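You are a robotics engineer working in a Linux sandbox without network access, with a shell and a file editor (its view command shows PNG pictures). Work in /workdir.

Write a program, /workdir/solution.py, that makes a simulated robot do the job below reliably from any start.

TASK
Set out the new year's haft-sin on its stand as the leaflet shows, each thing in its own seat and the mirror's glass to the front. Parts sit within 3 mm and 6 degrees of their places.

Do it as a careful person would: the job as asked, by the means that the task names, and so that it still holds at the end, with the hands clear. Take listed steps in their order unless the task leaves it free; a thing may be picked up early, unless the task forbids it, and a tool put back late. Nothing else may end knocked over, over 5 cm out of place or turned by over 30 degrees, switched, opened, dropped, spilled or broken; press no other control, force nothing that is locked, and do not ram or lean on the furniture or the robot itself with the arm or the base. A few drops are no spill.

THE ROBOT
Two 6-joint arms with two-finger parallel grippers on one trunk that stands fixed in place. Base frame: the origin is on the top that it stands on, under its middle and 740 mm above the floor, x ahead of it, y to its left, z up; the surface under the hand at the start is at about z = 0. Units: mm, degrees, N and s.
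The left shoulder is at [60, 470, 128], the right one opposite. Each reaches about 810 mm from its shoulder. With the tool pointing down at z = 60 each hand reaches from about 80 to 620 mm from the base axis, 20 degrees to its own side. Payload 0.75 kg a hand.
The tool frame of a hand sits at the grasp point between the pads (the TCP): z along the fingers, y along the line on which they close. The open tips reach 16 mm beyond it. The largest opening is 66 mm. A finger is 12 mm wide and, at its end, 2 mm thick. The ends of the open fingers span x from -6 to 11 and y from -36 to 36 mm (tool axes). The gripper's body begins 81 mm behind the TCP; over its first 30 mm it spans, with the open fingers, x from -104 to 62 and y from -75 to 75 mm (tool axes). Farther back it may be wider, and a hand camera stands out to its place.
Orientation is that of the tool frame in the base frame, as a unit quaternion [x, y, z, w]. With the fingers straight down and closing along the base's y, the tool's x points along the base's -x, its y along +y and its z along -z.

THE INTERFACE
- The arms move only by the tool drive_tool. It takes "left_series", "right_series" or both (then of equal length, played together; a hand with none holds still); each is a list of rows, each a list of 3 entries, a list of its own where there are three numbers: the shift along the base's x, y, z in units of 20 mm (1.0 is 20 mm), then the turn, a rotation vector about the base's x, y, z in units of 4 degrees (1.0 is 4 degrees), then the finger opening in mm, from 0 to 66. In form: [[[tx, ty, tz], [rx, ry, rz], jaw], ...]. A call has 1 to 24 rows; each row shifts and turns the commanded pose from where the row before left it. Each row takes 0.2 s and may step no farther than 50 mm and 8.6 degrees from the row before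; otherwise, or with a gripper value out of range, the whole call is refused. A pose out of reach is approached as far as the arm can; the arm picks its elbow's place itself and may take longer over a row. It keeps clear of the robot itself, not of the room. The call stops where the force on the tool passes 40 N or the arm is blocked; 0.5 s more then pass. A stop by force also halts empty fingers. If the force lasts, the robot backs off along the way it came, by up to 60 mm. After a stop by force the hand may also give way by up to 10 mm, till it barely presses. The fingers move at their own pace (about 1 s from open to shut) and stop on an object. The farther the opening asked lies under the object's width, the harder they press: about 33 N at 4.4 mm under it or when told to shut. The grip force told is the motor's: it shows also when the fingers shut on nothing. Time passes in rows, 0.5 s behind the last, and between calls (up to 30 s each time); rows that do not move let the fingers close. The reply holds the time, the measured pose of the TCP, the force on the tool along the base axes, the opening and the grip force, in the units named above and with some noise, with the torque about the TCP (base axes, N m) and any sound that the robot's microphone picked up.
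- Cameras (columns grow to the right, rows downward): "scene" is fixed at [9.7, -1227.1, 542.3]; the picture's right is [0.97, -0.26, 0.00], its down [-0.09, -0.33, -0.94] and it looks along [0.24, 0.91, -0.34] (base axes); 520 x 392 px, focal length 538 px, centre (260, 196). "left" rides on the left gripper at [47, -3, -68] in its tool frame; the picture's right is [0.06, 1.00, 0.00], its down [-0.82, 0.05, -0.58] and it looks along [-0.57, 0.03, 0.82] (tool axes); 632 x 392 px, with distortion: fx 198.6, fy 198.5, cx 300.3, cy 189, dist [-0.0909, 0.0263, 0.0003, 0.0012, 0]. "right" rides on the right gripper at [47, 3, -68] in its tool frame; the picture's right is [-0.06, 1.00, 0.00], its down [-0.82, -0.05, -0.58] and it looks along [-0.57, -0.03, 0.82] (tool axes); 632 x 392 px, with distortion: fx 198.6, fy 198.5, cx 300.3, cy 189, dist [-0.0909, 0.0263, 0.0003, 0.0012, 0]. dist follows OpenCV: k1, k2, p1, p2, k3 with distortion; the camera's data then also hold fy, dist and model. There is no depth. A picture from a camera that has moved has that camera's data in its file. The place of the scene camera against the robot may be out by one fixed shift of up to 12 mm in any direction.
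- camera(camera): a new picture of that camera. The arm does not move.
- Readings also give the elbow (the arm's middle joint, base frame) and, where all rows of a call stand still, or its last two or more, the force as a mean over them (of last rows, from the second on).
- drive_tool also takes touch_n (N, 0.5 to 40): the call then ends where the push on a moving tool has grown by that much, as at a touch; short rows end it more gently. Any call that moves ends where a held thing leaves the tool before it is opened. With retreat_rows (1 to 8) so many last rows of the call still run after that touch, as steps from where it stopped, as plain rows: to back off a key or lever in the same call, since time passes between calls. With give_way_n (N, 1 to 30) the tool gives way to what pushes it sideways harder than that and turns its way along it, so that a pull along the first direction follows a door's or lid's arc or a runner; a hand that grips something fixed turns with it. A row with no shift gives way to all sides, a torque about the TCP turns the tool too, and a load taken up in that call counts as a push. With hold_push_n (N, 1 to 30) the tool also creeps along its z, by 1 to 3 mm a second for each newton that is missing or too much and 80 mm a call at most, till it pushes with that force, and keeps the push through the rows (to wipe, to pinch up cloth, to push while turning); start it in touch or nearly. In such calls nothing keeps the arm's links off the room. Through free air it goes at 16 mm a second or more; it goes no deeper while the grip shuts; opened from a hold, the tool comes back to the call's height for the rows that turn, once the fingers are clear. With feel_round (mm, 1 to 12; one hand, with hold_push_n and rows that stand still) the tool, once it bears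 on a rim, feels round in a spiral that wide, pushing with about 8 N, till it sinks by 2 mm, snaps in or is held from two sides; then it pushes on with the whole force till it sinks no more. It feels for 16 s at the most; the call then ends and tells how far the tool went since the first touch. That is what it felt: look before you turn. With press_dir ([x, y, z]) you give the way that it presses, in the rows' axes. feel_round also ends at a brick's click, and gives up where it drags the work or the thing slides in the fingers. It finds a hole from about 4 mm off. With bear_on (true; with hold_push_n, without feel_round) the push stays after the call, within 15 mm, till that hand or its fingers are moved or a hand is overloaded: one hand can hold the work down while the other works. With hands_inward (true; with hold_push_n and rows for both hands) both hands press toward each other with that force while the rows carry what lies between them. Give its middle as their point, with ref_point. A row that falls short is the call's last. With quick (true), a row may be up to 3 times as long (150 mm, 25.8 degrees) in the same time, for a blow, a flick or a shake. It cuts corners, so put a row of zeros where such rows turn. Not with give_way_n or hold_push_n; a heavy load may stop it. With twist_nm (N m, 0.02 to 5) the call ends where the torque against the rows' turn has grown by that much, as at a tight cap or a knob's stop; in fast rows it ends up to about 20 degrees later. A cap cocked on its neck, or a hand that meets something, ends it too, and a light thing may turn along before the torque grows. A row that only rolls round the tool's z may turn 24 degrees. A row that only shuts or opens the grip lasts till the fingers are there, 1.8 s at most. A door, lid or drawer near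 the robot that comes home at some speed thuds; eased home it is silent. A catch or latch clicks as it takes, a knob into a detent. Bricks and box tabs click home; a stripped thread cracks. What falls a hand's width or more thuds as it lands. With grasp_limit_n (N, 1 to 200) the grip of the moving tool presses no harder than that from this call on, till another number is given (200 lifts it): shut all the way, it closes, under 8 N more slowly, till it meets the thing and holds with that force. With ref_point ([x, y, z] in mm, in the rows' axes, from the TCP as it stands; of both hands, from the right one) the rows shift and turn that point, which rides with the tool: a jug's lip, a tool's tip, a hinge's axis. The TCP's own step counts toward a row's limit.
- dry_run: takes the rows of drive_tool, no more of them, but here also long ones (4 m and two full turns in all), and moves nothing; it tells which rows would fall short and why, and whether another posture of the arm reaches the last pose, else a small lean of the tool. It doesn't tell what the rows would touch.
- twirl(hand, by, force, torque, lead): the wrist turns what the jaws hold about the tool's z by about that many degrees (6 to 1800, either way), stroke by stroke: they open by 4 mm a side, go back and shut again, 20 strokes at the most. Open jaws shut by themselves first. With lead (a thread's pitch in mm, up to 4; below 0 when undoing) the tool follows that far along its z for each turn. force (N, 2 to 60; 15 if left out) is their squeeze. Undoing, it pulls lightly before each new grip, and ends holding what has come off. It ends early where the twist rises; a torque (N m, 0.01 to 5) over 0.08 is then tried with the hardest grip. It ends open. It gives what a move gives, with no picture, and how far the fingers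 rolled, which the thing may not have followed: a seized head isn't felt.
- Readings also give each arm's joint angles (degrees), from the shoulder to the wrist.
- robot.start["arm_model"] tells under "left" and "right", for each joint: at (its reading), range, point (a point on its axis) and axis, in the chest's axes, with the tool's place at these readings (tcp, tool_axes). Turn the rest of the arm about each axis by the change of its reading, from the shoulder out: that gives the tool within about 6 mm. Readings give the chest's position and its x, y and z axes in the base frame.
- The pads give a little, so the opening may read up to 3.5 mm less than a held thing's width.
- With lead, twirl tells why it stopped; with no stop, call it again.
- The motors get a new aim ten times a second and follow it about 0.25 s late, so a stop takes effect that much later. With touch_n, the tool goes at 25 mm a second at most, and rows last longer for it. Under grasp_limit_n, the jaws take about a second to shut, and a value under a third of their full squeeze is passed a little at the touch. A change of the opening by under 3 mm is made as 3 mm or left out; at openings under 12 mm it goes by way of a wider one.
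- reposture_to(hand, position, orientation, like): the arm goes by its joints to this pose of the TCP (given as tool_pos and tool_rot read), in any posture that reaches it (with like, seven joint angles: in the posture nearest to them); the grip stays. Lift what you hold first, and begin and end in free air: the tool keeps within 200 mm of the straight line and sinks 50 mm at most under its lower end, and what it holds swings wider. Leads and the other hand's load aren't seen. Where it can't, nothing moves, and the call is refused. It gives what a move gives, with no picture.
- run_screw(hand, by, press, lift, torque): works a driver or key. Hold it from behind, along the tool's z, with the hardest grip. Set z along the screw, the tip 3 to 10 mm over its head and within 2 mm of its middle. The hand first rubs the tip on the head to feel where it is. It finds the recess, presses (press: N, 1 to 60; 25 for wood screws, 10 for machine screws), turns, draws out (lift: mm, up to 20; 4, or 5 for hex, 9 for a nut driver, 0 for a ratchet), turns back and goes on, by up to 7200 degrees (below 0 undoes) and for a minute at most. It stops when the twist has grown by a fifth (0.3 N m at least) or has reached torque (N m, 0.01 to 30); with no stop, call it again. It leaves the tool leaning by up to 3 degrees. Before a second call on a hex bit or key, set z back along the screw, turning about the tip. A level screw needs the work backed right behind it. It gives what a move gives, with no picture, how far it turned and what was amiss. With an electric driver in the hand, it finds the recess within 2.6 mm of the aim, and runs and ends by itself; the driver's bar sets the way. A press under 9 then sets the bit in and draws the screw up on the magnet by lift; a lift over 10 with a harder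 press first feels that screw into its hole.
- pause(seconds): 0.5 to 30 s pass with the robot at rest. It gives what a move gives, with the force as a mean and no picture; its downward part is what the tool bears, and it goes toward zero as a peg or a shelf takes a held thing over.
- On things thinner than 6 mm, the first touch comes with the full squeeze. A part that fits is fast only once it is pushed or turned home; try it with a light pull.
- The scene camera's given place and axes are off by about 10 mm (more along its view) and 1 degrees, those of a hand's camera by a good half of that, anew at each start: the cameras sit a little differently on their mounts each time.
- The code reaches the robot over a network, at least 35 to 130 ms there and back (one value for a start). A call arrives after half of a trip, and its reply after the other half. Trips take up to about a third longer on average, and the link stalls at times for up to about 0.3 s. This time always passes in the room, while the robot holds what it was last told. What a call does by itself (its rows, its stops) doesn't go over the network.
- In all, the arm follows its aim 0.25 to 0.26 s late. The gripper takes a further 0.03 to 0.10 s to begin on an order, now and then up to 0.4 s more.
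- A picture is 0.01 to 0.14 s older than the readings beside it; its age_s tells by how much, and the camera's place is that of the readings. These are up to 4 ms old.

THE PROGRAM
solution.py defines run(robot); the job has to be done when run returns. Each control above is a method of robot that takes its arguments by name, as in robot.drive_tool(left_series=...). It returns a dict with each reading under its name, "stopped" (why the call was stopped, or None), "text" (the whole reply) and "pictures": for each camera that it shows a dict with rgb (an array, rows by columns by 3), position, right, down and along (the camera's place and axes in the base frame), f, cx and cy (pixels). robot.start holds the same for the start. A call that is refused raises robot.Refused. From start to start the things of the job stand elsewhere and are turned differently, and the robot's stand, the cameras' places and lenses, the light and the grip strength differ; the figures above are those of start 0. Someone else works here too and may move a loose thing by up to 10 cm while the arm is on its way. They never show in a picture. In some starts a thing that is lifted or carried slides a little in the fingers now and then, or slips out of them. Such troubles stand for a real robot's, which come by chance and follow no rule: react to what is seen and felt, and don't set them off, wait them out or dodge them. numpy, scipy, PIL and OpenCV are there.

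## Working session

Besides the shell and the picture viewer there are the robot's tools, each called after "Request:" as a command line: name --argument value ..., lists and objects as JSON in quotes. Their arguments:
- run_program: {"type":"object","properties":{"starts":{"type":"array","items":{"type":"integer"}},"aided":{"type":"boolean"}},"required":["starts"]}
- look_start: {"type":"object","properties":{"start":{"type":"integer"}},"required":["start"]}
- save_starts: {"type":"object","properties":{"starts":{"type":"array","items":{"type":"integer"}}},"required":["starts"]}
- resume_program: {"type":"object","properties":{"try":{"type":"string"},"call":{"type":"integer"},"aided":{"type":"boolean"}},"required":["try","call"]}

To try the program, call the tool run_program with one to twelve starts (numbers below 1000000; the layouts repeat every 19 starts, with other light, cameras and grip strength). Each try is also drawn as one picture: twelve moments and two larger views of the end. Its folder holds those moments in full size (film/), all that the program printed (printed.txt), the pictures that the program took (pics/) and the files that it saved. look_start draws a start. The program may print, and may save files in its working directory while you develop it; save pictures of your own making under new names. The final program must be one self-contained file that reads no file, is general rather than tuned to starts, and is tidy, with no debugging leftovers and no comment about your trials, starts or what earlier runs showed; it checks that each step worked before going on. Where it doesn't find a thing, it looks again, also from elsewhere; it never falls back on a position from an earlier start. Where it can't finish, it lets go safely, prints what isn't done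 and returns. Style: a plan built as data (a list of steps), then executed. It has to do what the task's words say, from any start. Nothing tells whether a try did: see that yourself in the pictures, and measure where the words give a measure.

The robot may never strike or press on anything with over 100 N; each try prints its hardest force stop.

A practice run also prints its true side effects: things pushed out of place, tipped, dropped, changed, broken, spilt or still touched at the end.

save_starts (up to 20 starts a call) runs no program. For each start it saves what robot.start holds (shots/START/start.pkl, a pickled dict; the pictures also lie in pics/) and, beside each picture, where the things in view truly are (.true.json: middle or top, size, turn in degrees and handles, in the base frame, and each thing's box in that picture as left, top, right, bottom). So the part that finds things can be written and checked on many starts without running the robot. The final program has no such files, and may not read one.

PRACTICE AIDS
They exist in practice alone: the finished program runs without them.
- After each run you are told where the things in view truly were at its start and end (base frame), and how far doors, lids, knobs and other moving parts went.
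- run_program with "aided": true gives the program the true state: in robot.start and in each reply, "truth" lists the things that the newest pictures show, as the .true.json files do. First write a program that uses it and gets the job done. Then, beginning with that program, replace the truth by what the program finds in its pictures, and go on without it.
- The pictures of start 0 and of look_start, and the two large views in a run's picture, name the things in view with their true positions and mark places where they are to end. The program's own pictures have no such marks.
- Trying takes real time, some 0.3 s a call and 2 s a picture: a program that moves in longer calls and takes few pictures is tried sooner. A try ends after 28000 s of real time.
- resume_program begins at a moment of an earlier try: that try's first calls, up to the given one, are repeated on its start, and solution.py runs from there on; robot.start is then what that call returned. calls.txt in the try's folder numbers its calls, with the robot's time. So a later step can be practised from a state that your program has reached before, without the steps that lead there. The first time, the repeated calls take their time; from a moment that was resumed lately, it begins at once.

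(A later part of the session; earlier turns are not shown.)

Request:
run_program --starts '[129,130,131,132,133,134]' --aided true

```text
start 129: the program ran to its end; ended at 1011 s after 546 calls; force stops 0; side effects: none; picture: runs/054_start129/film.png
truly, at the start (base frame, mm): white sumac bowl middle [101.0, -189.0, 21.0], turned 38.0 degrees; small yellow bowl middle [228.0, 290.0, 23.0], turned 78.0 degrees; blue coin bowl middle [132.0, 332.0, 19.0], turned 83.0 degrees; small purple bowl middle [404.0, -322.0, 23.0], turned -42.0 degrees; pink pudding bowl middle [298.0, -449.0, 17.0], turned -155.0 degrees; teal sprout bowl middle [159.0, 163.0, 31.0], turned -32.0 degrees; green oleaster bowl middle [153.0, -32.0, 21.0], turned 118.0 degrees; small red apple middle [532.0, 427.0, 20.0], turned 179.0 degrees; garlic bulb middle [395.0, -235.0, 26.0], turned 126.0 degrees; red wooden egg middle [349.0, 438.0, 24.0], turned 153.0 degrees; blue wooden egg middle [512.0, 156.0, 30.0], turned 102.0 degrees; arched mirror middle [505.0, -275.0, 81.0], turned -90.0 degrees; brass candlestick middle [526.0, 229.0, 40.0], turned -134.0 degrees; red candle middle [510.0, -65.0, 49.0], turned -90.0 degrees; brass candlestick middle [532.0, 331.0, 40.0], turned -71.0 degrees; red candle middle [510.0, -135.0, 49.0], turned -90.0 degrees
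truly, at the end (base frame, mm): white sumac bowl middle [263.0, 125.0, 36.0], turned 76.0 degrees; small yellow bowl middle [263.0, 48.0, 32.0], turned 20.0 degrees; blue coin bowl middle [263.0, -29.0, 34.0], turned -59.0 degrees; small purple bowl middle [261.0, -105.0, 32.0], turned -55.0 degrees; pink pudding bowl middle [332.0, 85.0, 32.0], turned -54.0 degrees; teal sprout bowl middle [333.0, 9.0, 46.0], turned -52.0 degrees; green oleaster bowl middle [333.0, -65.0, 36.0], turned 177.0 degrees; small red apple middle [262.0, 49.0, 46.0], turned 174.0 degrees; garlic bulb middle [262.0, -104.0, 47.0], turned 152.0 degrees; red wooden egg middle [336.0, 152.0, 53.0], turned 95.0 degrees; blue wooden egg middle [336.0, -132.0, 53.0], turned -31.0 degrees; arched mirror middle [412.0, 10.0, 102.0], turned -90.0 degrees; brass candlestick middle [411.0, 133.0, 67.0], turned -135.0 degrees; red candle middle [411.0, 133.0, 127.0], turned -59.0 degrees; brass candlestick middle [412.0, -113.0, 67.0], turned -153.0 degrees; red candle middle [412.0, -113.0, 127.0], turned -89.0 degrees
The haft-sin is set out.

start 130: the program ran to its end; ended at 1044 s after 580 calls; force stops 0; side effects: none; picture: runs/054_start130/film.png
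truly, at the start (base frame, mm): white sumac bowl middle [279.0, -308.0, 27.0], turned 174.0 degrees; small yellow bowl middle [343.0, 253.0, 23.0], turned -23.0 degrees; blue coin bowl middle [361.0, 366.0, 25.0], turned 83.0 degrees; small purple bowl middle [155.0, -58.0, 17.0], turned 46.0 degrees; pink pudding bowl middle [367.0, -414.0, 17.0], turned -54.0 degrees; teal sprout bowl middle [148.0, 89.0, 31.0], turned -163.0 degrees; green oleaster bowl middle [77.0, -178.0, 21.0], turned 100.0 degrees; small red apple middle [80.0, 208.0, 20.0], turned 62.0 degrees; garlic bulb middle [327.0, -214.0, 26.0], turned -113.0 degrees; red wooden egg middle [504.0, 233.0, 30.0], turned 136.0 degrees; blue wooden egg middle [256.0, 242.0, 30.0], turned 97.0 degrees; arched mirror middle [505.0, -275.0, 81.0], turned -90.0 degrees; brass candlestick middle [524.0, 130.0, 40.0], turned 52.0 degrees; red candle middle [510.0, -65.0, 49.0], turned -90.0 degrees; brass candlestick middle [529.0, 68.0, 40.0], turned -49.0 degrees; red candle middle [510.0, -135.0, 49.0], turned -90.0 degrees
truly, at the end (base frame, mm): white sumac bowl middle [263.0, 124.0, 36.0], turned -120.0 degrees; small yellow bowl middle [262.0, 49.0, 32.0], turned -44.0 degrees; blue coin bowl middle [263.0, -28.0, 34.0], turned 63.0 degrees; small purple bowl middle [261.0, -104.0, 32.0], turned 5.0 degrees; pink pudding bowl middle [332.0, 87.0, 32.0], turned -54.0 degrees; teal sprout bowl middle [332.0, 11.0, 46.0], turned 168.0 degrees; green oleaster bowl middle [332.0, -65.0, 36.0], turned 156.0 degrees; small red apple middle [264.0, 48.0, 46.0], turned 85.0 degrees; garlic bulb middle [262.0, -105.0, 47.0], turned -104.0 degrees; red wooden egg middle [336.0, 152.0, 53.0], turned 130.0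 degrees; blue wooden egg middle [336.0, -132.0, 53.0], turned 53.0 degrees; arched mirror middle [412.0, 10.0, 102.0], turned -90.0 degrees; brass candlestick middle [413.0, 131.0, 67.0], turned 48.0 degrees; red candle middle [413.0, 131.0, 127.0], turned -104.0 degrees; brass candlestick middle [412.0, -113.0, 67.0], turned -50.0 degrees; red candle middle [412.0, -113.0, 127.0], turned -84.0 degrees
sprout bowl: right arm: the sprout bowl has slipped out
apple: the apple doesn't sit right
The haft-sin is set out.

start 131: the program ran to its end; ended at 1036 s after 581 calls; force stops 0; side effects: none; picture: runs/054_start131/film.png
truly, at the start (base frame, mm): white sumac bowl middle [115.0, -130.0, 21.0], turned 64.0 degrees; blue coin bowl middle [345.0, 269.0, 25.0], turned 113.0 degrees; small purple bowl middle [265.0, -310.0, 23.0], turned -90.0 degrees; pink pudding bowl middle [397.0, -303.0, 23.0], turned -175.0 degrees; teal sprout bowl middle [265.0, 235.0, 37.0], turned -90.0 degrees; green oleaster bowl middle [390.0, -223.0, 27.0], turned 158.0 degrees; small red apple middle [330.0, 465.0, 20.0], turned -58.0 degrees; garlic bulb middle [231.0, -441.0, 20.0], turned -161.0 degrees; red wooden egg middle [470.0, 325.0, 33.0], turned -90.0 degrees; blue wooden egg middle [500.0, 108.0, 30.0], turned -87.0 degrees; arched mirror middle [505.0, -275.0, 81.0], turned -90.0 degrees; brass candlestick middle [531.0, 328.0, 40.0], turned -76.0 degrees; red candle middle [510.0, -65.0, 49.0], turned -90.0 degrees; brass candlestick middle [532.0, 17.0, 40.0], turned -141.0 degrees; red candle middle [510.0, -135.0, 49.0], turned -90.0 degrees; haft-sin stand middle [336.0, 10.0, 24.0], turned -90.0 degrees
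truly, at the end (base frame, mm): white sumac bowl middle [262.0, 124.0, 36.0], turned 115.0 degrees; small yellow bowl middle [261.0, 49.0, 32.0], turned 1.0 degrees; blue coin bowl middle [263.0, -29.0, 34.0], turned 126.0 degrees; small purple bowl middle [261.0, -105.0, 32.0], turned -110.0 degrees; pink pudding bowl middle [331.0, 86.0, 32.0], turned -103.0 degrees; teal sprout bowl middle [333.0, 9.0, 46.0], turned -129.0 degrees; green oleaster bowl middle [332.0, -67.0, 36.0], turned -90.0 degrees; small red apple middle [261.0, 48.0, 46.0], turned -114.0 degrees; garlic bulb middle [263.0, -104.0, 47.0], turned -112.0 degrees; red wooden egg middle [336.0, 152.0, 53.0], turned -129.0 degrees; blue wooden egg middle [336.0, -132.0, 53.0], turned -147.0 degrees; arched mirror middle [412.0, 10.0, 102.0], turned -90.0 degrees; brass candlestick middle [413.0, -111.0, 67.0], turned -168.0 degrees; red candle middle [412.0, 132.0, 127.0], turned -61.0 degrees; brass candlestick middle [412.0, 132.0, 67.0], turned -130.0 degrees; red candle middle [413.0, -111.0, 127.0], turned -80.0 degrees
right candlestick: the candlestick isn't where it was
apple: the apple doesn't sit right
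The haft-sin is set out.

start 132: the program ran to its end; ended at 961 s after 552 calls; force stops 0; side effects: none; picture: runs/054_start132/film.png
truly, at the start (base frame, mm): white sumac bowl middle [56.0, -176.0, 21.0], turned 61.0 degrees; small yellow bowl middle [168.0, 223.0, 17.0], turned 77.0 degrees; blue coin bowl middle [368.0, 239.0, 25.0], turned 104.0 degrees; small purple bowl middle [429.0, -327.0, 23.0], turned 146.0 degrees; pink pudding bowl middle [330.0, -212.0, 23.0], turned 156.0 degrees; teal sprout bowl middle [430.0, 444.0, 31.0], turned -39.0 degrees; green oleaster bowl middle [158.0, -217.0, 21.0], turned -86.0 degrees; small red apple middle [251.0, 260.0, 26.0], turned -117.0 degrees; garlic bulb middle [435.0, -212.0, 26.0], turned -90.0 degrees; red wooden egg middle [470.0, 325.0, 33.0], turned -90.0 degrees; blue wooden egg middle [490.0, 100.0, 30.0], turned -90.0 degrees; arched mirror middle [505.0, -275.0, 81.0], turned -90.0 degrees; brass candlestick middle [526.0, 179.0, 40.0], turned -41.0 degrees; red candle middle [510.0, -65.0, 49.0], turned -90.0 degrees; brass candlestick middle [483.0, 19.0, 40.0], turned 151.0 degrees; red candle middle [510.0, -135.0, 49.0], turned -90.0 degrees
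truly, at the end (base frame, mm): white sumac bowl middle [262.0, 124.0, 36.0], turned -27.0 degrees; small yellow bowl middle [262.0, 49.0, 32.0], turned 45.0 degrees; blue coin bowl middle [262.0, -28.0, 34.0], turned 117.0 degrees; small purple bowl middle [261.0, -105.0, 32.0], turned 115.0 degrees; pink pudding bowl middle [332.0, 85.0, 32.0], turned 143.0 degrees; teal sprout bowl middle [333.0, 9.0, 46.0], turned -36.0 degrees; green oleaster bowl middle [333.0, -65.0, 36.0], turned 10.0 degrees; small red apple middle [263.0, 48.0, 46.0], turned -135.0 degrees; garlic bulb middle [263.0, -105.0, 47.0], turned -72.0 degrees; red wooden egg middle [336.0, 152.0, 53.0], turned -129.0 degrees; blue wooden egg middle [336.0, -132.0, 53.0], turned -169.0 degrees; arched mirror middle [412.0, 10.0, 102.0], turned -91.0 degrees; brass candlestick middle [411.0, 133.0, 67.0], turned -49.0 degrees; red candle middle [411.0, 132.0, 127.0], turned -109.0 degrees; brass candlestick middle [413.0, -112.0, 67.0], turned 156.0 degrees; red candle middle [413.0, -112.0, 127.0], turned -79.0 degrees
The haft-sin is set out.

start 133: the program ran to its end; ended at 988 s after 513 calls; force stops 0; side effects: none; picture: runs/054_start133/film.png
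truly, at the start (base frame, mm): white sumac bowl middle [482.0, -409.0, 21.0], turned 33.0 degrees; small yellow bowl middle [271.0, 346.0, 23.0], turned -84.0 degrees; blue coin bowl middle [383.0, 367.0, 25.0], turned -141.0 degrees; small purple bowl middle [228.0, -321.0, 23.0], turned 35.0 degrees; pink pudding bowl middle [438.0, -294.0, 23.0], turned 80.0 degrees; teal sprout bowl middle [75.0, 126.0, 31.0], turned -129.0 degrees; green oleaster bowl middle [78.0, -95.0, 21.0], turned 132.0 degrees; small red apple middle [350.0, 235.0, 26.0], turned -90.0 degrees; garlic bulb middle [340.0, -201.0, 26.0], turned 34.0 degrees; red wooden egg middle [470.0, 325.0, 33.0], turned -90.0 degrees; blue wooden egg middle [440.0, 245.0, 33.0], turned -90.0 degrees; arched mirror middle [505.0, -275.0, 81.0], turned -90.0 degrees; brass candlestick middle [260.0, 270.0, 40.0], turned 117.0 degrees; red candle middle [510.0, -65.0, 49.0], turned -90.0 degrees; brass candlestick middle [493.0, 271.0, 40.0], turned -91.0 degrees; red candle middle [510.0, -135.0, 49.0], turned -90.0 degrees
truly, at the end (base frame, mm): white sumac bowl middle [262.0, 124.0, 36.0], turned 46.0 degrees; small yellow bowl middle [262.0, 49.0, 32.0], turned -92.0 degrees; blue coin bowl middle [262.0, -27.0, 34.0], turned -163.0 degrees; small purple bowl middle [262.0, -103.0, 32.0], turned -23.0 degrees; pink pudding bowl middle [332.0, 87.0, 32.0], turned 91.0 degrees; teal sprout bowl middle [332.0, 10.0, 46.0], turned -53.0 degrees; green oleaster bowl middle [332.0, -65.0, 36.0], turned -176.0 degrees; small red apple middle [263.0, 49.0, 46.0], turned -129.0 degrees; garlic bulb middle [262.0, -104.0, 47.0], turned 7.0 degrees; red wooden egg middle [336.0, 152.0, 53.0], turned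 -131.0 degrees; blue wooden egg middle [336.0, -132.0, 53.0], turned -157.0 degrees; arched mirror middle [413.0, 10.0, 102.0], turned -90.0 degrees; brass candlestick middle [413.0, -111.0, 67.0], turned 39.0 degrees; red candle middle [412.0, 132.0, 127.0], turned -106.0 degrees; brass candlestick middle [412.0, 131.0, 67.0], turned -107.0 degrees; red candle middle [413.0, -111.0, 127.0], turned -73.0 degrees
The haft-sin is set out.

start 134: the program ran to its end; ended at 1081 s after 609 calls; force stops 0; side effects: none; picture: runs/054_start134/film.png
truly, at the start (base frame, mm): white sumac bowl middle [137.0, -113.0, 21.0], turned -33.0 degrees; small yellow bowl middle [134.0, 339.0, 17.0], turned -120.0 degrees; blue coin bowl middle [399.0, 420.0, 25.0], turned -115.0 degrees; small purple bowl middle [143.0, -294.0, 17.0], turned 154.0 degrees; pink pudding bowl middle [422.0, -248.0, 23.0], turned -175.0 degrees; teal sprout bowl middle [243.0, 340.0, 37.0], turned 58.0 degrees; green oleaster bowl middle [280.0, -127.0, 27.0], turned 137.0 degrees; small red apple middle [508.0, 410.0, 26.0], turned 113.0 degrees; garlic bulb middle [435.0, -112.0, 26.0], turned -90.0 degrees; red wooden egg middle [351.0, 548.0, 24.0], turned 155.0 degrees; blue wooden egg middle [513.0, 268.0, 30.0], turned 124.0 degrees; arched mirror middle [505.0, -175.0, 81.0], turned -90.0 degrees; brass candlestick middle [510.0, 348.0, 40.0], turned 8.0 degrees; red candle middle [510.0, 35.0, 49.0], turned -90.0 degrees; brass candlestick middle [180.0, 55.0, 34.0], turned 173.0 degrees; red candle middle [510.0, -35.0, 49.0], turned -90.0 degrees
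truly, at the end (base frame, mm): white sumac bowl middle [261.0, 225.0, 36.0], turned 9.0 degrees; small yellow bowl middle [262.0, 148.0, 32.0], turned -119.0 degrees; blue coin bowl middle [262.0, 73.0, 34.0], turned 103.0 degrees; small purple bowl middle [262.0, -4.0, 32.0], turned 134.0 degrees; pink pudding bowl middle [331.0, 186.0, 32.0], turned -81.0 degrees; teal sprout bowl middle [331.0, 111.0, 46.0], turned -57.0 degrees; green oleaster bowl middle [332.0, 35.0, 36.0], turned 135.0 degrees; small red apple middle [262.0, 147.0, 46.0], turned -160.0 degrees; garlic bulb middle [262.0, -6.0, 47.0], turned -47.0 degrees; red wooden egg middle [336.0, 252.0, 53.0], turned 80.0 degrees; blue wooden egg middle [336.0, -32.0, 53.0], turned 67.0 degrees; arched mirror middle [412.0, 110.0, 102.0], turned -90.0 degrees; brass candlestick middle [412.0, 233.0, 67.0], turned 38.0 degrees; red candle middle [412.0, 233.0, 127.0], turned -68.0 degrees; brass candlestick middle [413.0, -11.0, 67.0], turned 142.0 degrees; red candle middle [413.0, -11.0, 127.0], turned -92.0 degrees
apple: the apple isn't where it was
apple: the apple doesn't sit right
The haft-sin is set out.
```

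```bash
cd /workdir; ls; ls runs | tail -8; wc -l src/*.py; cat dev/build.py
```

```text
dev
keep
old
pics
runs
shots
solution.py
src
start0
tab.py
tab.txt
v
053_start127
053_start128
054_start129
054_start130
054_start131
054_start132
054_start133
054_start134
   137 src/a_geom.py
   248 src/b_shape.py
   279 src/c_view.py
   203 src/d_arm.py
   214 src/e_see.py
   190 src/f_plan.py
   204 src/g_work.py
   382 src/h_hand.py
   289 src/i_job.py
  2146 total
import glob,sys,re
src=''.join(open(f).read() for f in sorted(glob.glob('/workdir/src/[a-z]_*.py')))
if sys.argv[1]=='final':
    src=''.join(l for l in src.splitlines(True) if not l.rstrip().endswith('#D'))
else:
    src+='\n\n'+open('/workdir/dev/rec.py').read()+open('/workdir/dev/resume.py').read()
    if sys.argv[1]!='dev': src+='\n\n'+open(sys.argv[1]).read()
    src+='\n\nrun=recorded(run)\n'
open('/workdir/solution.py','w').write(src); compile(src,'solution.py','exec'); print(len(src.splitlines()),'lines')
```

```bash
cd /workdir; cat src/a_geom.py src/b_shape.py
```

```text
"""Sets out the haft-sin on its stand, step by step as the leaflet shows.

Each arm first calibrates itself and its camera on the stand and on its own
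fingers.  Things are found by their colours, measured by fitting their outlines
to the hand cameras' pictures, and looked at again before they are gripped,
in the hand, and in their seats.  Units: mm, degrees, N.
"""
import copy
import itertools
from contextlib import suppress
from dataclasses import dataclass, field, replace
from functools import lru_cache

import cv2
import numpy as np
from scipy.optimize import least_squares
from scipy.spatial.transform import Rotation

# ------------------------------------------------------------------ geometry

X, Y, Z = np.eye(3)
ORIGIN = np.zeros(3)


def turn(axis, degrees):
    """Rotation matrices about an axis, one for each angle given."""
    x, y, z = axis
    cross = np.array([[0, -z, y], [z, 0, -x], [-y, x, 0]])
    angle = np.radians(degrees)[..., None, None]
    return np.eye(3) + np.sin(angle) * cross + (1 - np.cos(angle)) * (cross @ cross)


def from_rotvec(vector):
    return Rotation.from_rotvec(vector, degrees=True).as_matrix()


def to_rotvec(matrix):
    return Rotation.from_matrix(matrix).as_rotvec(degrees=True)


def frame(position=(0, 0, 0), rotation=np.eye(3)):
    """4 x 4 poses from positions and rotation matrices."""
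    batch = np.broadcast_shapes(np.shape(position)[:-1], np.shape(rotation)[:-2])
    pose = np.zeros(batch + (4, 4))
    pose[..., :3, :3], pose[..., :3, 3], pose[..., 3, 3] = rotation, position, 1
    return pose


inverse = np.linalg.inv
length = np.linalg.norm


def carry(pose, points):
    """Points given in a pose's own axes, in the axes that the pose is given in."""
    points = np.asarray(points, float)
    if points.ndim == 1:
        return pose[..., :3, :3] @ points + pose[..., :3, 3]
    return points @ np.swapaxes(pose[..., :3, :3], -1, -2) + pose[..., None, :3, 3]


def shifted(pose, shift):
    return frame(shift) @ pose


def nudged(pose, step, pivot=ORIGIN):
    """The pose shifted by step[:3] and turned by step[3:] about a point of its own."""
    rotation = from_rotvec(step[..., 3:]) @ pose[..., :3, :3]
    return frame(carry(pose, pivot) + step[..., :3] - rotation @ pivot, rotation)


def offset(pose, origin, pivot=ORIGIN):
    """The step that nudges origin to pose."""
    turned = pose[..., :3, :3] @ np.swapaxes(origin[..., :3, :3], -1, -2)
    return np.concatenate([carry(pose, pivot) - carry(origin, pivot), to_rotvec(turned)], -1)


def angle_between(a, b):
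    return np.degrees(np.arccos(np.clip(a @ b / length(a) / length(b), -1, 1)))


def righting(axis, to=Z):
    """The least rotation that lays one unit vector along another."""
    normal = np.cross(axis, to)
    if length(normal) < 1e-9:
        return np.eye(3) if axis @ to > 0 else turn(X, 180)
    return turn(normal / length(normal), angle_between(axis, to))


def pointing(heading, lean):
    """Tool rotation: fingers down, leaning by `lean` toward the compass `heading`."""
    return turn(Z, heading) @ turn(Y, 180 - np.asarray(lean, float))


# ---------------------------------------------------------------- kinematics

UPPER_ARM = np.array([59.55, 0, 300])
FOREARM, HAND = 300.0, 199.7
JOINT_LOW = np.array([-165, -80, 32, -100, 18, -165])
JOINT_HIGH = np.array([165, 65, 172, 100, 121, 165])


class Linkage:
    """An arm's nominal geometry; `sense` is the way its waist and rolls count."""

    def __init__(self, shoulder, sense):
        self.shoulder, self.sense = np.array(shoulder, float), sense

    def forward(self, joints):
        waist, lift, elbow, roll, pitch, twist = np.moveaxis(joints, -1, 0)
        upper = turn(Z, self.sense * waist) @ turn(Y, lift)
        fore = upper @ turn(Y, elbow)
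        hand = fore @ turn(Z, self.sense * roll) @ turn(Y, pitch) @ turn(Z, self.sense * twist)
        tip = self.shoulder + upper @ UPPER_ARM + fore[..., 2] * FOREARM + hand[..., 2] * HAND
        return frame(tip, hand)

    def elbow(self, joints):
        return self.shoulder + turn(Z, self.sense * joints[..., 0]) @ turn(Y, joints[..., 1]) @ UPPER_ARM

    def solve(self, pose):
        """Joint angles for tool poses; the elbow comes out straight beyond reach."""
        wrist = pose[..., :3, 3] - pose[..., :3, 2] * HAND - self.shoulder
        upper = length(UPPER_ARM)
        kink = np.degrees(np.arctan2(UPPER_ARM[0], UPPER_ARM[2]))
        span = length(wrist, axis=-1).clip(10, upper + FOREARM - 1e-6)
        heading = np.degrees(np.arctan2(wrist[..., 1], wrist[..., 0]))
        slope = np.arctan2(length(wrist[..., :2], axis=-1), wrist[..., 2])
        at_shoulder = np.arccos((upper ** 2 + span ** 2 - FOREARM ** 2) / (2 * upper * span))
        at_elbow = np.arccos((upper ** 2 + FOREARM ** 2 - span ** 2) / (2 * upper * FOREARM))
        lift, elbow = np.degrees(slope - at_shoulder) - kink, 180 - np.degrees(at_elbow) + kink
        hand = np.swapaxes(turn(Z, heading) @ turn(Y, lift + elbow), -1, -2) @ pose[..., :3, :3]
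        roll = np.degrees(np.arctan2(hand[..., 1, 2], hand[..., 0, 2]))
        pitch = np.degrees(np.arccos(hand[..., 2, 2].clip(-1, 1)))
        twist = np.degrees(np.arctan2(hand[..., 2, 1], -hand[..., 2, 0]))
        return np.stack([self.sense * heading, lift, elbow,
                         self.sense * roll, pitch, self.sense * twist], -1)


# -------------------------------------------------------------------- shapes

@dataclass(eq=False)
class Piece:
    """A convex part of a thing, or a flat patch (decal) on such a part."""
    points: np.ndarray
    colour: str
    decals: list = field(default_factory=list)
    dark: bool = False      # it looks darker than whatever lies round it
    crisp: bool = True      # its border with the thing's other pieces shows
    floor: float = -np.inf  # its outline is only true above this height,
    mouth: float = 0        # or where it is seen through an opening of this radius there

    def faces(self, eye):
        a, b, c = self.points[np.arange(3) * len(self.points) // 3]
        return np.cross(b - a, c - a) @ (eye - a) > 0

    def shows(self, points, eye):
        shown = points[:, 2] > self.floor
        if self.mouth and eye[2] > self.floor:
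            level = points + (eye - points) * (self.floor - points[:, 2:]) / (eye[2] - points[:, 2:])
            shown |= length(level[:, :2], axis=1) < self.mouth
        return shown


def sunk(shape, depth, mouth=0):
    """A shape whose lowest part is down in a seat."""
    return [replace(piece, floor=max(piece.floor, depth), mouth=mouth, decals=sunk(piece.decals, depth, mouth))
            for piece in shape]


def ring(radius, z, x=0.0, y=0.0, count=40):
    angles = np.arange(count) * 2 * np.pi / count
    return np.c_[x + radius * np.cos(angles), y + radius * np.sin(angles), np.full(count, z)]


def lathed(colour, *profile, at=(0, 0), decals=(), **looks):
    """A piece turned about an upright axis through (radius, height) points."""
    return Piece(np.vstack([ring(*point, *at) for point in profile]), colour, list(decals), **looks)


def polygon(*corners):
    """Points along a polygon's sides, close enough together to be cut off behind a camera."""
    corners = np.array(corners, float)
    return np.vstack([np.linspace(a, b, int(length(b - a) / 10) + 1, endpoint=False)
                      for a, b in zip(corners, np.roll(corners, -1, 0))])


def rectangle(x0, x1, y0, y1, z):
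    return polygon((x0, y0, z), (x1, y0, z), (x1, y1, z), (x0, y1, z))


def block(colour, x0, x1, y0, y1, z0, z1, decals=(), **looks):
    top = rectangle(x0, x1, y0, y1, z1)
    return Piece(np.vstack([rectangle(x0, x1, y0, y1, z0), top]), colour,
                 [Piece(top, colour), *decals], **looks)


def finger_shape(jaw, sections):
    """Both fingers from (z, x from, x to, inner y, outer y) cuts, y beyond the opening."""
    points = np.array([(x, jaw / 2 + y, z) for z, x0, x1, y0, y1 in sections
                       for x in (x0, x1) for y in (y0, y1)])
    return [Piece(points * [1, side, 1], "finger", dark=True, floor=sections[-1][0] + 2)
            for side in (1, -1)]


def arch(x, *corners):
    """The corners of a pointed arch that faces the front, from its (y, z) corners on one side."""
    return np.array([(x, -y, z) for y, z in corners] + [(x, y, z) for y, z in corners[-2::-1]])


def mirror_shape():
    rim = [(49.3, 19), (49.3, 100.5), (35.3, 128), (0, 149.8)]
    glass = arch(-5.8, (41.3, 26), (41.3, 96.7), (29.5, 120), (0, 138.7))
    return [Piece(np.vstack([arch(x, *rim) for x in (-5.8, 5.8)]), "gold",
                  [Piece(glass, "any", floor=30)], floor=24)]


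def garlic_shape():
    """Eight cloves under a neck."""
    angles = np.radians(np.linspace(-22.5, 22.5, 5))
    ridge = np.c_[np.cos(angles), np.sin(angles), 0 * angles] * (1 + 0.046 * np.cos(8 * angles))[:, None]
    profile = [(0, 0), (8.9, 0), (16.7, 5.6), (19.8, 14.3), (16.5, 25.1), (5.7, 32.6)]
    clove = np.vstack([radius * ridge + z * Z for radius, z in profile])
    return ([Piece(carry(frame(rotation=turn(Z, 45 * number)), clove), "lilac", crisp=False) for number in range(8)]
            + [lathed("lilac", profile[-1], (2.8, 40.2), crisp=False)])


def stand_shape():
    def hole(outline):
        return Piece(outline, "wood", dark=True)

    board = [hole(ring(SEAT_RADIUS, BOARD_TOP, x, y)) for x, ys in BOWL_ROWS for y in ys]
    step = [hole(ring(SEAT_RADIUS, STEP_TOP, BACK_ROW, side * STICK_Y)) for side in (1, -1)]
    slot = hole(rectangle(BACK_ROW - 4.1, BACK_ROW + 4.1, -25.3, 25.3, STEP_TOP))
    cups = [lathed("gold", (8, 25), (20.2, 38), (20.2, 39.7), at=(0, side * CUP_Y), floor=36)
            for side in (1, -1)]
    return [block("wood", -108, 108, -168, 168, TRAY_TOP, BOARD_TOP, board, dark=True, floor=10),
            block("wood", 44.1, 108, -168, 168, BOARD_TOP, STEP_TOP, step + [slot], dark=True), *cups]


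FINGERTIP = [(14.7, -1.0, 8.8, 0, 1.7), (-20, -13.9, 15.6, 3.6, 17.5)]
FINGER_PARTS = [[FINGERTIP[0], (-36, -19.8, 19, 5.2, 25)],
                [(-32, -19, 19, 4.8, 25), (-45, -24, 26, 5, 45), (-75, -34, 26, 6, 50)]]

# The stand, in its own axes: origin on the table under its middle, x to its back.
TRAY_TOP, BOARD_TOP, STEP_TOP = 6.0, 23.7, 41.5
FRONT_ROW, MIDDLE_ROW, BACK_ROW = -73.9, -3.9, 76.1
BOWL_ROWS = [(FRONT_ROW, (-114, -38, 38, 114)), (MIDDLE_ROW, (-76, 0, 76))]
TRAY_MIDDLE, TRAY_HALF_X, TRAY_HALF_Y, TRAY_RIM = 44.0, 172.0, 377.0, 24.0
SEAT_RADIUS, SEAT_DEPTH, STICK_Y, CUP_Y = 16.4, 8.5, 122.1, 142.0
STAND = stand_shape()


@dataclass(eq=False)
class Kind:
    """A kind of thing, in its own axes: origin under its foot, z up."""
    name: str
    shape: list
    signs: list          # (colour, points) to know it by; "not red" is for points round it
    radius: float
    height: float
    hold: float          # the height at which it is gripped
    width: float         # how wide it is there
    squeeze: float       # the force that it is gripped with
    count: int = 1
    round: bool = True
    stands: bool = True  # without a holder or a seat
    spins: tuple = (0,)  # turns about its axis that make it look different
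    holds: tuple = ()    # other heights at which it can be gripped once it has fallen
    goes_in: tuple = ()  # the kinds of things that it may come to lie in

    @property
    def points(self):
        return np.vstack([piece.points for piece in self.shape])

    @property
    def body(self):
        """Signs that hold however it lies: points all through it, and its telling colours."""
        colours = {p.colour for piece in self.shape for p in (piece, *piece.decals)} - {"any", "white", "brown"}
        inner = np.vstack([0.8 * piece.points + 0.2 * piece.points.mean(0) for piece in self.shape])
        return [(" or ".join(sorted(colours)), inner[np.linspace(0, len(inner) - 1, 53).astype(int)])]

    def resting(self, rotation):
        """Its pose on a level floor, turned like this, with its middle over the origin."""
        middle = rotation[:, 2] * self.height / 2
        return frame((-middle[0], -middle[1], -(self.points @ rotation[2]).min()), rotation)

    def rests(self):
        """A round thing's poses on a level floor: upright, and on each side that it may come to lie on."""
        radii, heights = length(self.points[:, :2], axis=1), self.points[:, 2]
        hull = cv2.convexHull(np.float32(np.c_[np.r_[radii, -radii], np.r_[heights, heights]]))[:, 0]
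        tilts = {round(np.degrees(np.arctan2(up, out)) / 8) * 8
                 for out, up in np.roll(hull, -1, 0) - hull if up >= 0 and np.hypot(out, up) > 4.5}
        if self.goes_in:  # against a bowl's wall it may lie any way
            tilts = set(range(0, 181, 15))
        return [self.resting(turn(Z, heading) @ turn(Y, tilt))
                for tilt in tilts | {0} for heading in (range(0, 360, 10) if 0 < tilt < 175 else [0])]


def spots(*rings):
    return np.vstack([ring(radius, z, count=12 if radius > 5 else 3) for radius, z in rings])


def bowl(name, glaze, filling, height=34, *heap):
    rim = [Piece(ring(28.1, 34.2), glaze), Piece(ring(24.9, 34.2), filling, dark=filling in ("wine", "grass"))]
    shape = [lathed(glaze, (15.8, 0.3), (15.8, 9.8), crisp=False),
             lathed(glaze, (15.8, 9.8), (26.1, 17), (28.1, 22), (28.1, 34.2), decals=rim), *heap]
    signs = [(filling, spots((5, 34), (18, 34))), (glaze, spots((26.5, 34))),
             ("not " + filling, spots((40, 34)))]
    return Kind(name, shape, signs, 28.3, height, hold=27, width=56.2, squeeze=28)


def egg(name, paint):
    heights, radii = [0, 4, 10, 17, 25, 33, 40, 45, 48], [7, 12, 16.8, 18.9, 18.7, 16.2, 13, 8.4, 2]
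    cuts = [0, 14.8, 17.8, 22.7, 27.1, 34.3, 36.5, 48]
    shape = [lathed(colour, *[(np.interp(z, heights, radii), z)
                              for z in [low, high] + [z for z in heights if low < z < high]])
             for colour, low, high in zip([paint, "gold"] * 4, cuts, cuts[1:])]
    signs = [(paint, spots((2, 42), (9, 41))), ("not " + paint, spots((26, 28)))]
    return Kind(name, shape, signs, 19, 48, hold=20, width=37.8, squeeze=22)


STICK = Kind("candlestick",
             [lathed("gold", (15.8, 0), (15.8, 8), crisp=False, decals=[Piece(ring(15.8, 8), "gold")]),
              lathed("gold", (7, 14), (8.1, 22), (6.2, 32), crisp=False),
              lathed("gold", (6.2, 32), (9.2, 41), (6, 46), crisp=False),
              lathed("gold", (17, 48.5), (17, 50.5)),
              lathed("gold", (10.6, 50.5), (10.6, 66.5), crisp=False,
                     decals=[Piece(ring(10.6, 66.5), "gold"), Piece(ring(6.9, 64.5), "any", dark=True)])],
             [("gold", spots((2, 25), (13, 50))), ("gold", spots((11, 4))), ("gold", spots((9, 65))),
              ("not gold", spots((25, 56)))],
             17, 67, hold=61, width=21.2, squeeze=25, count=2, holds=(24,))
CANDLE = Kind("candle", [lathed("red", (5.9, 0), (6.2, 77.5), (2.4, 85.3))],
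              [("red", spots((2, 55), (2, 75))), ("red", spots((2, 28), (2, 40))),
               ("not red", spots((16, 75)))],
              6.5, 90, hold=66, width=12.4, squeeze=18, count=2, stands=False, holds=(50, 34))
MIRROR = Kind("mirror", mirror_shape(),
              [("gold", arch(0, (31, 124), (15, 135), (0, 144))),
               ("gold", [(0, 45, z) for z in range(40, 110, 15)]),
               ("gold", [(0, -45, z) for z in range(40, 110, 15)])],
              50, 150, hold=140, width=11.6, squeeze=33, round=False, stands=False)
COIN_BOWL = bowl("coin bowl", "blue", "gold", 37)
SUMAC_BOWL = bowl("sumac bowl", "white", "wine", 41)
PURPLE_BOWL = bowl("purple bowl", "purple", "purple")
YELLOW_BOWL = bowl("yellow bowl", "gold", "gold")
PUDDING_BOWL = bowl("pudding bowl", "pink", "brown")
OLEASTER_BOWL = bowl("oleaster bowl", "green", "brown", 42)
SPROUT_BOWL = bowl("sprout bowl", "teal", "grass", 62,
                   lathed("pink", (22.5, 42), (22.5, 45.4), decals=[Piece(ring(22.5, 45.4), "grass", dark=True)]),
                   lathed("grass", (21, 45.4), (23, 60), floor=np.inf))
RED_EGG, BLUE_EGG = egg("red egg", "red"), egg("blue egg", "blue")
APPLE = Kind("apple", [lathed("red", (8.7, 0), (17.9, 8.6), (21.2, 20), (19, 33)),
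                       lathed("red", (19, 33), (10.6, 38.8)), lathed("any", (0.9, 36), (0.9, 42), dark=True)],
             [("red", spots((4, 30), (12, 28), (18, 24))), ("not red", spots((28, 22)))],
             21.3, 42, hold=21.5, width=42, squeeze=18, goes_in=(PURPLE_BOWL, YELLOW_BOWL))
GARLIC = Kind("garlic", garlic_shape(),
              [("lilac", spots((4, 24), (10, 20), (16, 16))), ("not lilac", spots((27, 16)))],
              21, 40, hold=16.5, width=40.5, squeeze=18, goes_in=(PURPLE_BOWL, YELLOW_BOWL),
              spins=np.arange(0, 45, 7.5))
KINDS = [STICK, CANDLE, MIRROR, OLEASTER_BOWL, SPROUT_BOWL, PUDDING_BOWL, BLUE_EGG, RED_EGG,
         PURPLE_BOWL, COIN_BOWL, YELLOW_BOWL, SUMAC_BOWL, GARLIC, APPLE]


@dataclass(eq=False)
class Thing:
    """A thing in the room, and where it was last seen."""
    kind: Kind
    pose: np.ndarray
    home: np.ndarray = None  # its pose when it last stood beside the stand

    @property
    def place(self):
        return self.pose[:3, 3]

    @property
    def middle(self):
        return carry(self.pose, Z * self.kind.height / 2)

    @property
    def heights(self):
        return carry(self.pose, self.kind.points)[:, 2]

    @property
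    def toppled(self):
        return bool(angle_between(self.pose[:3, 2], Z) > 20)
```

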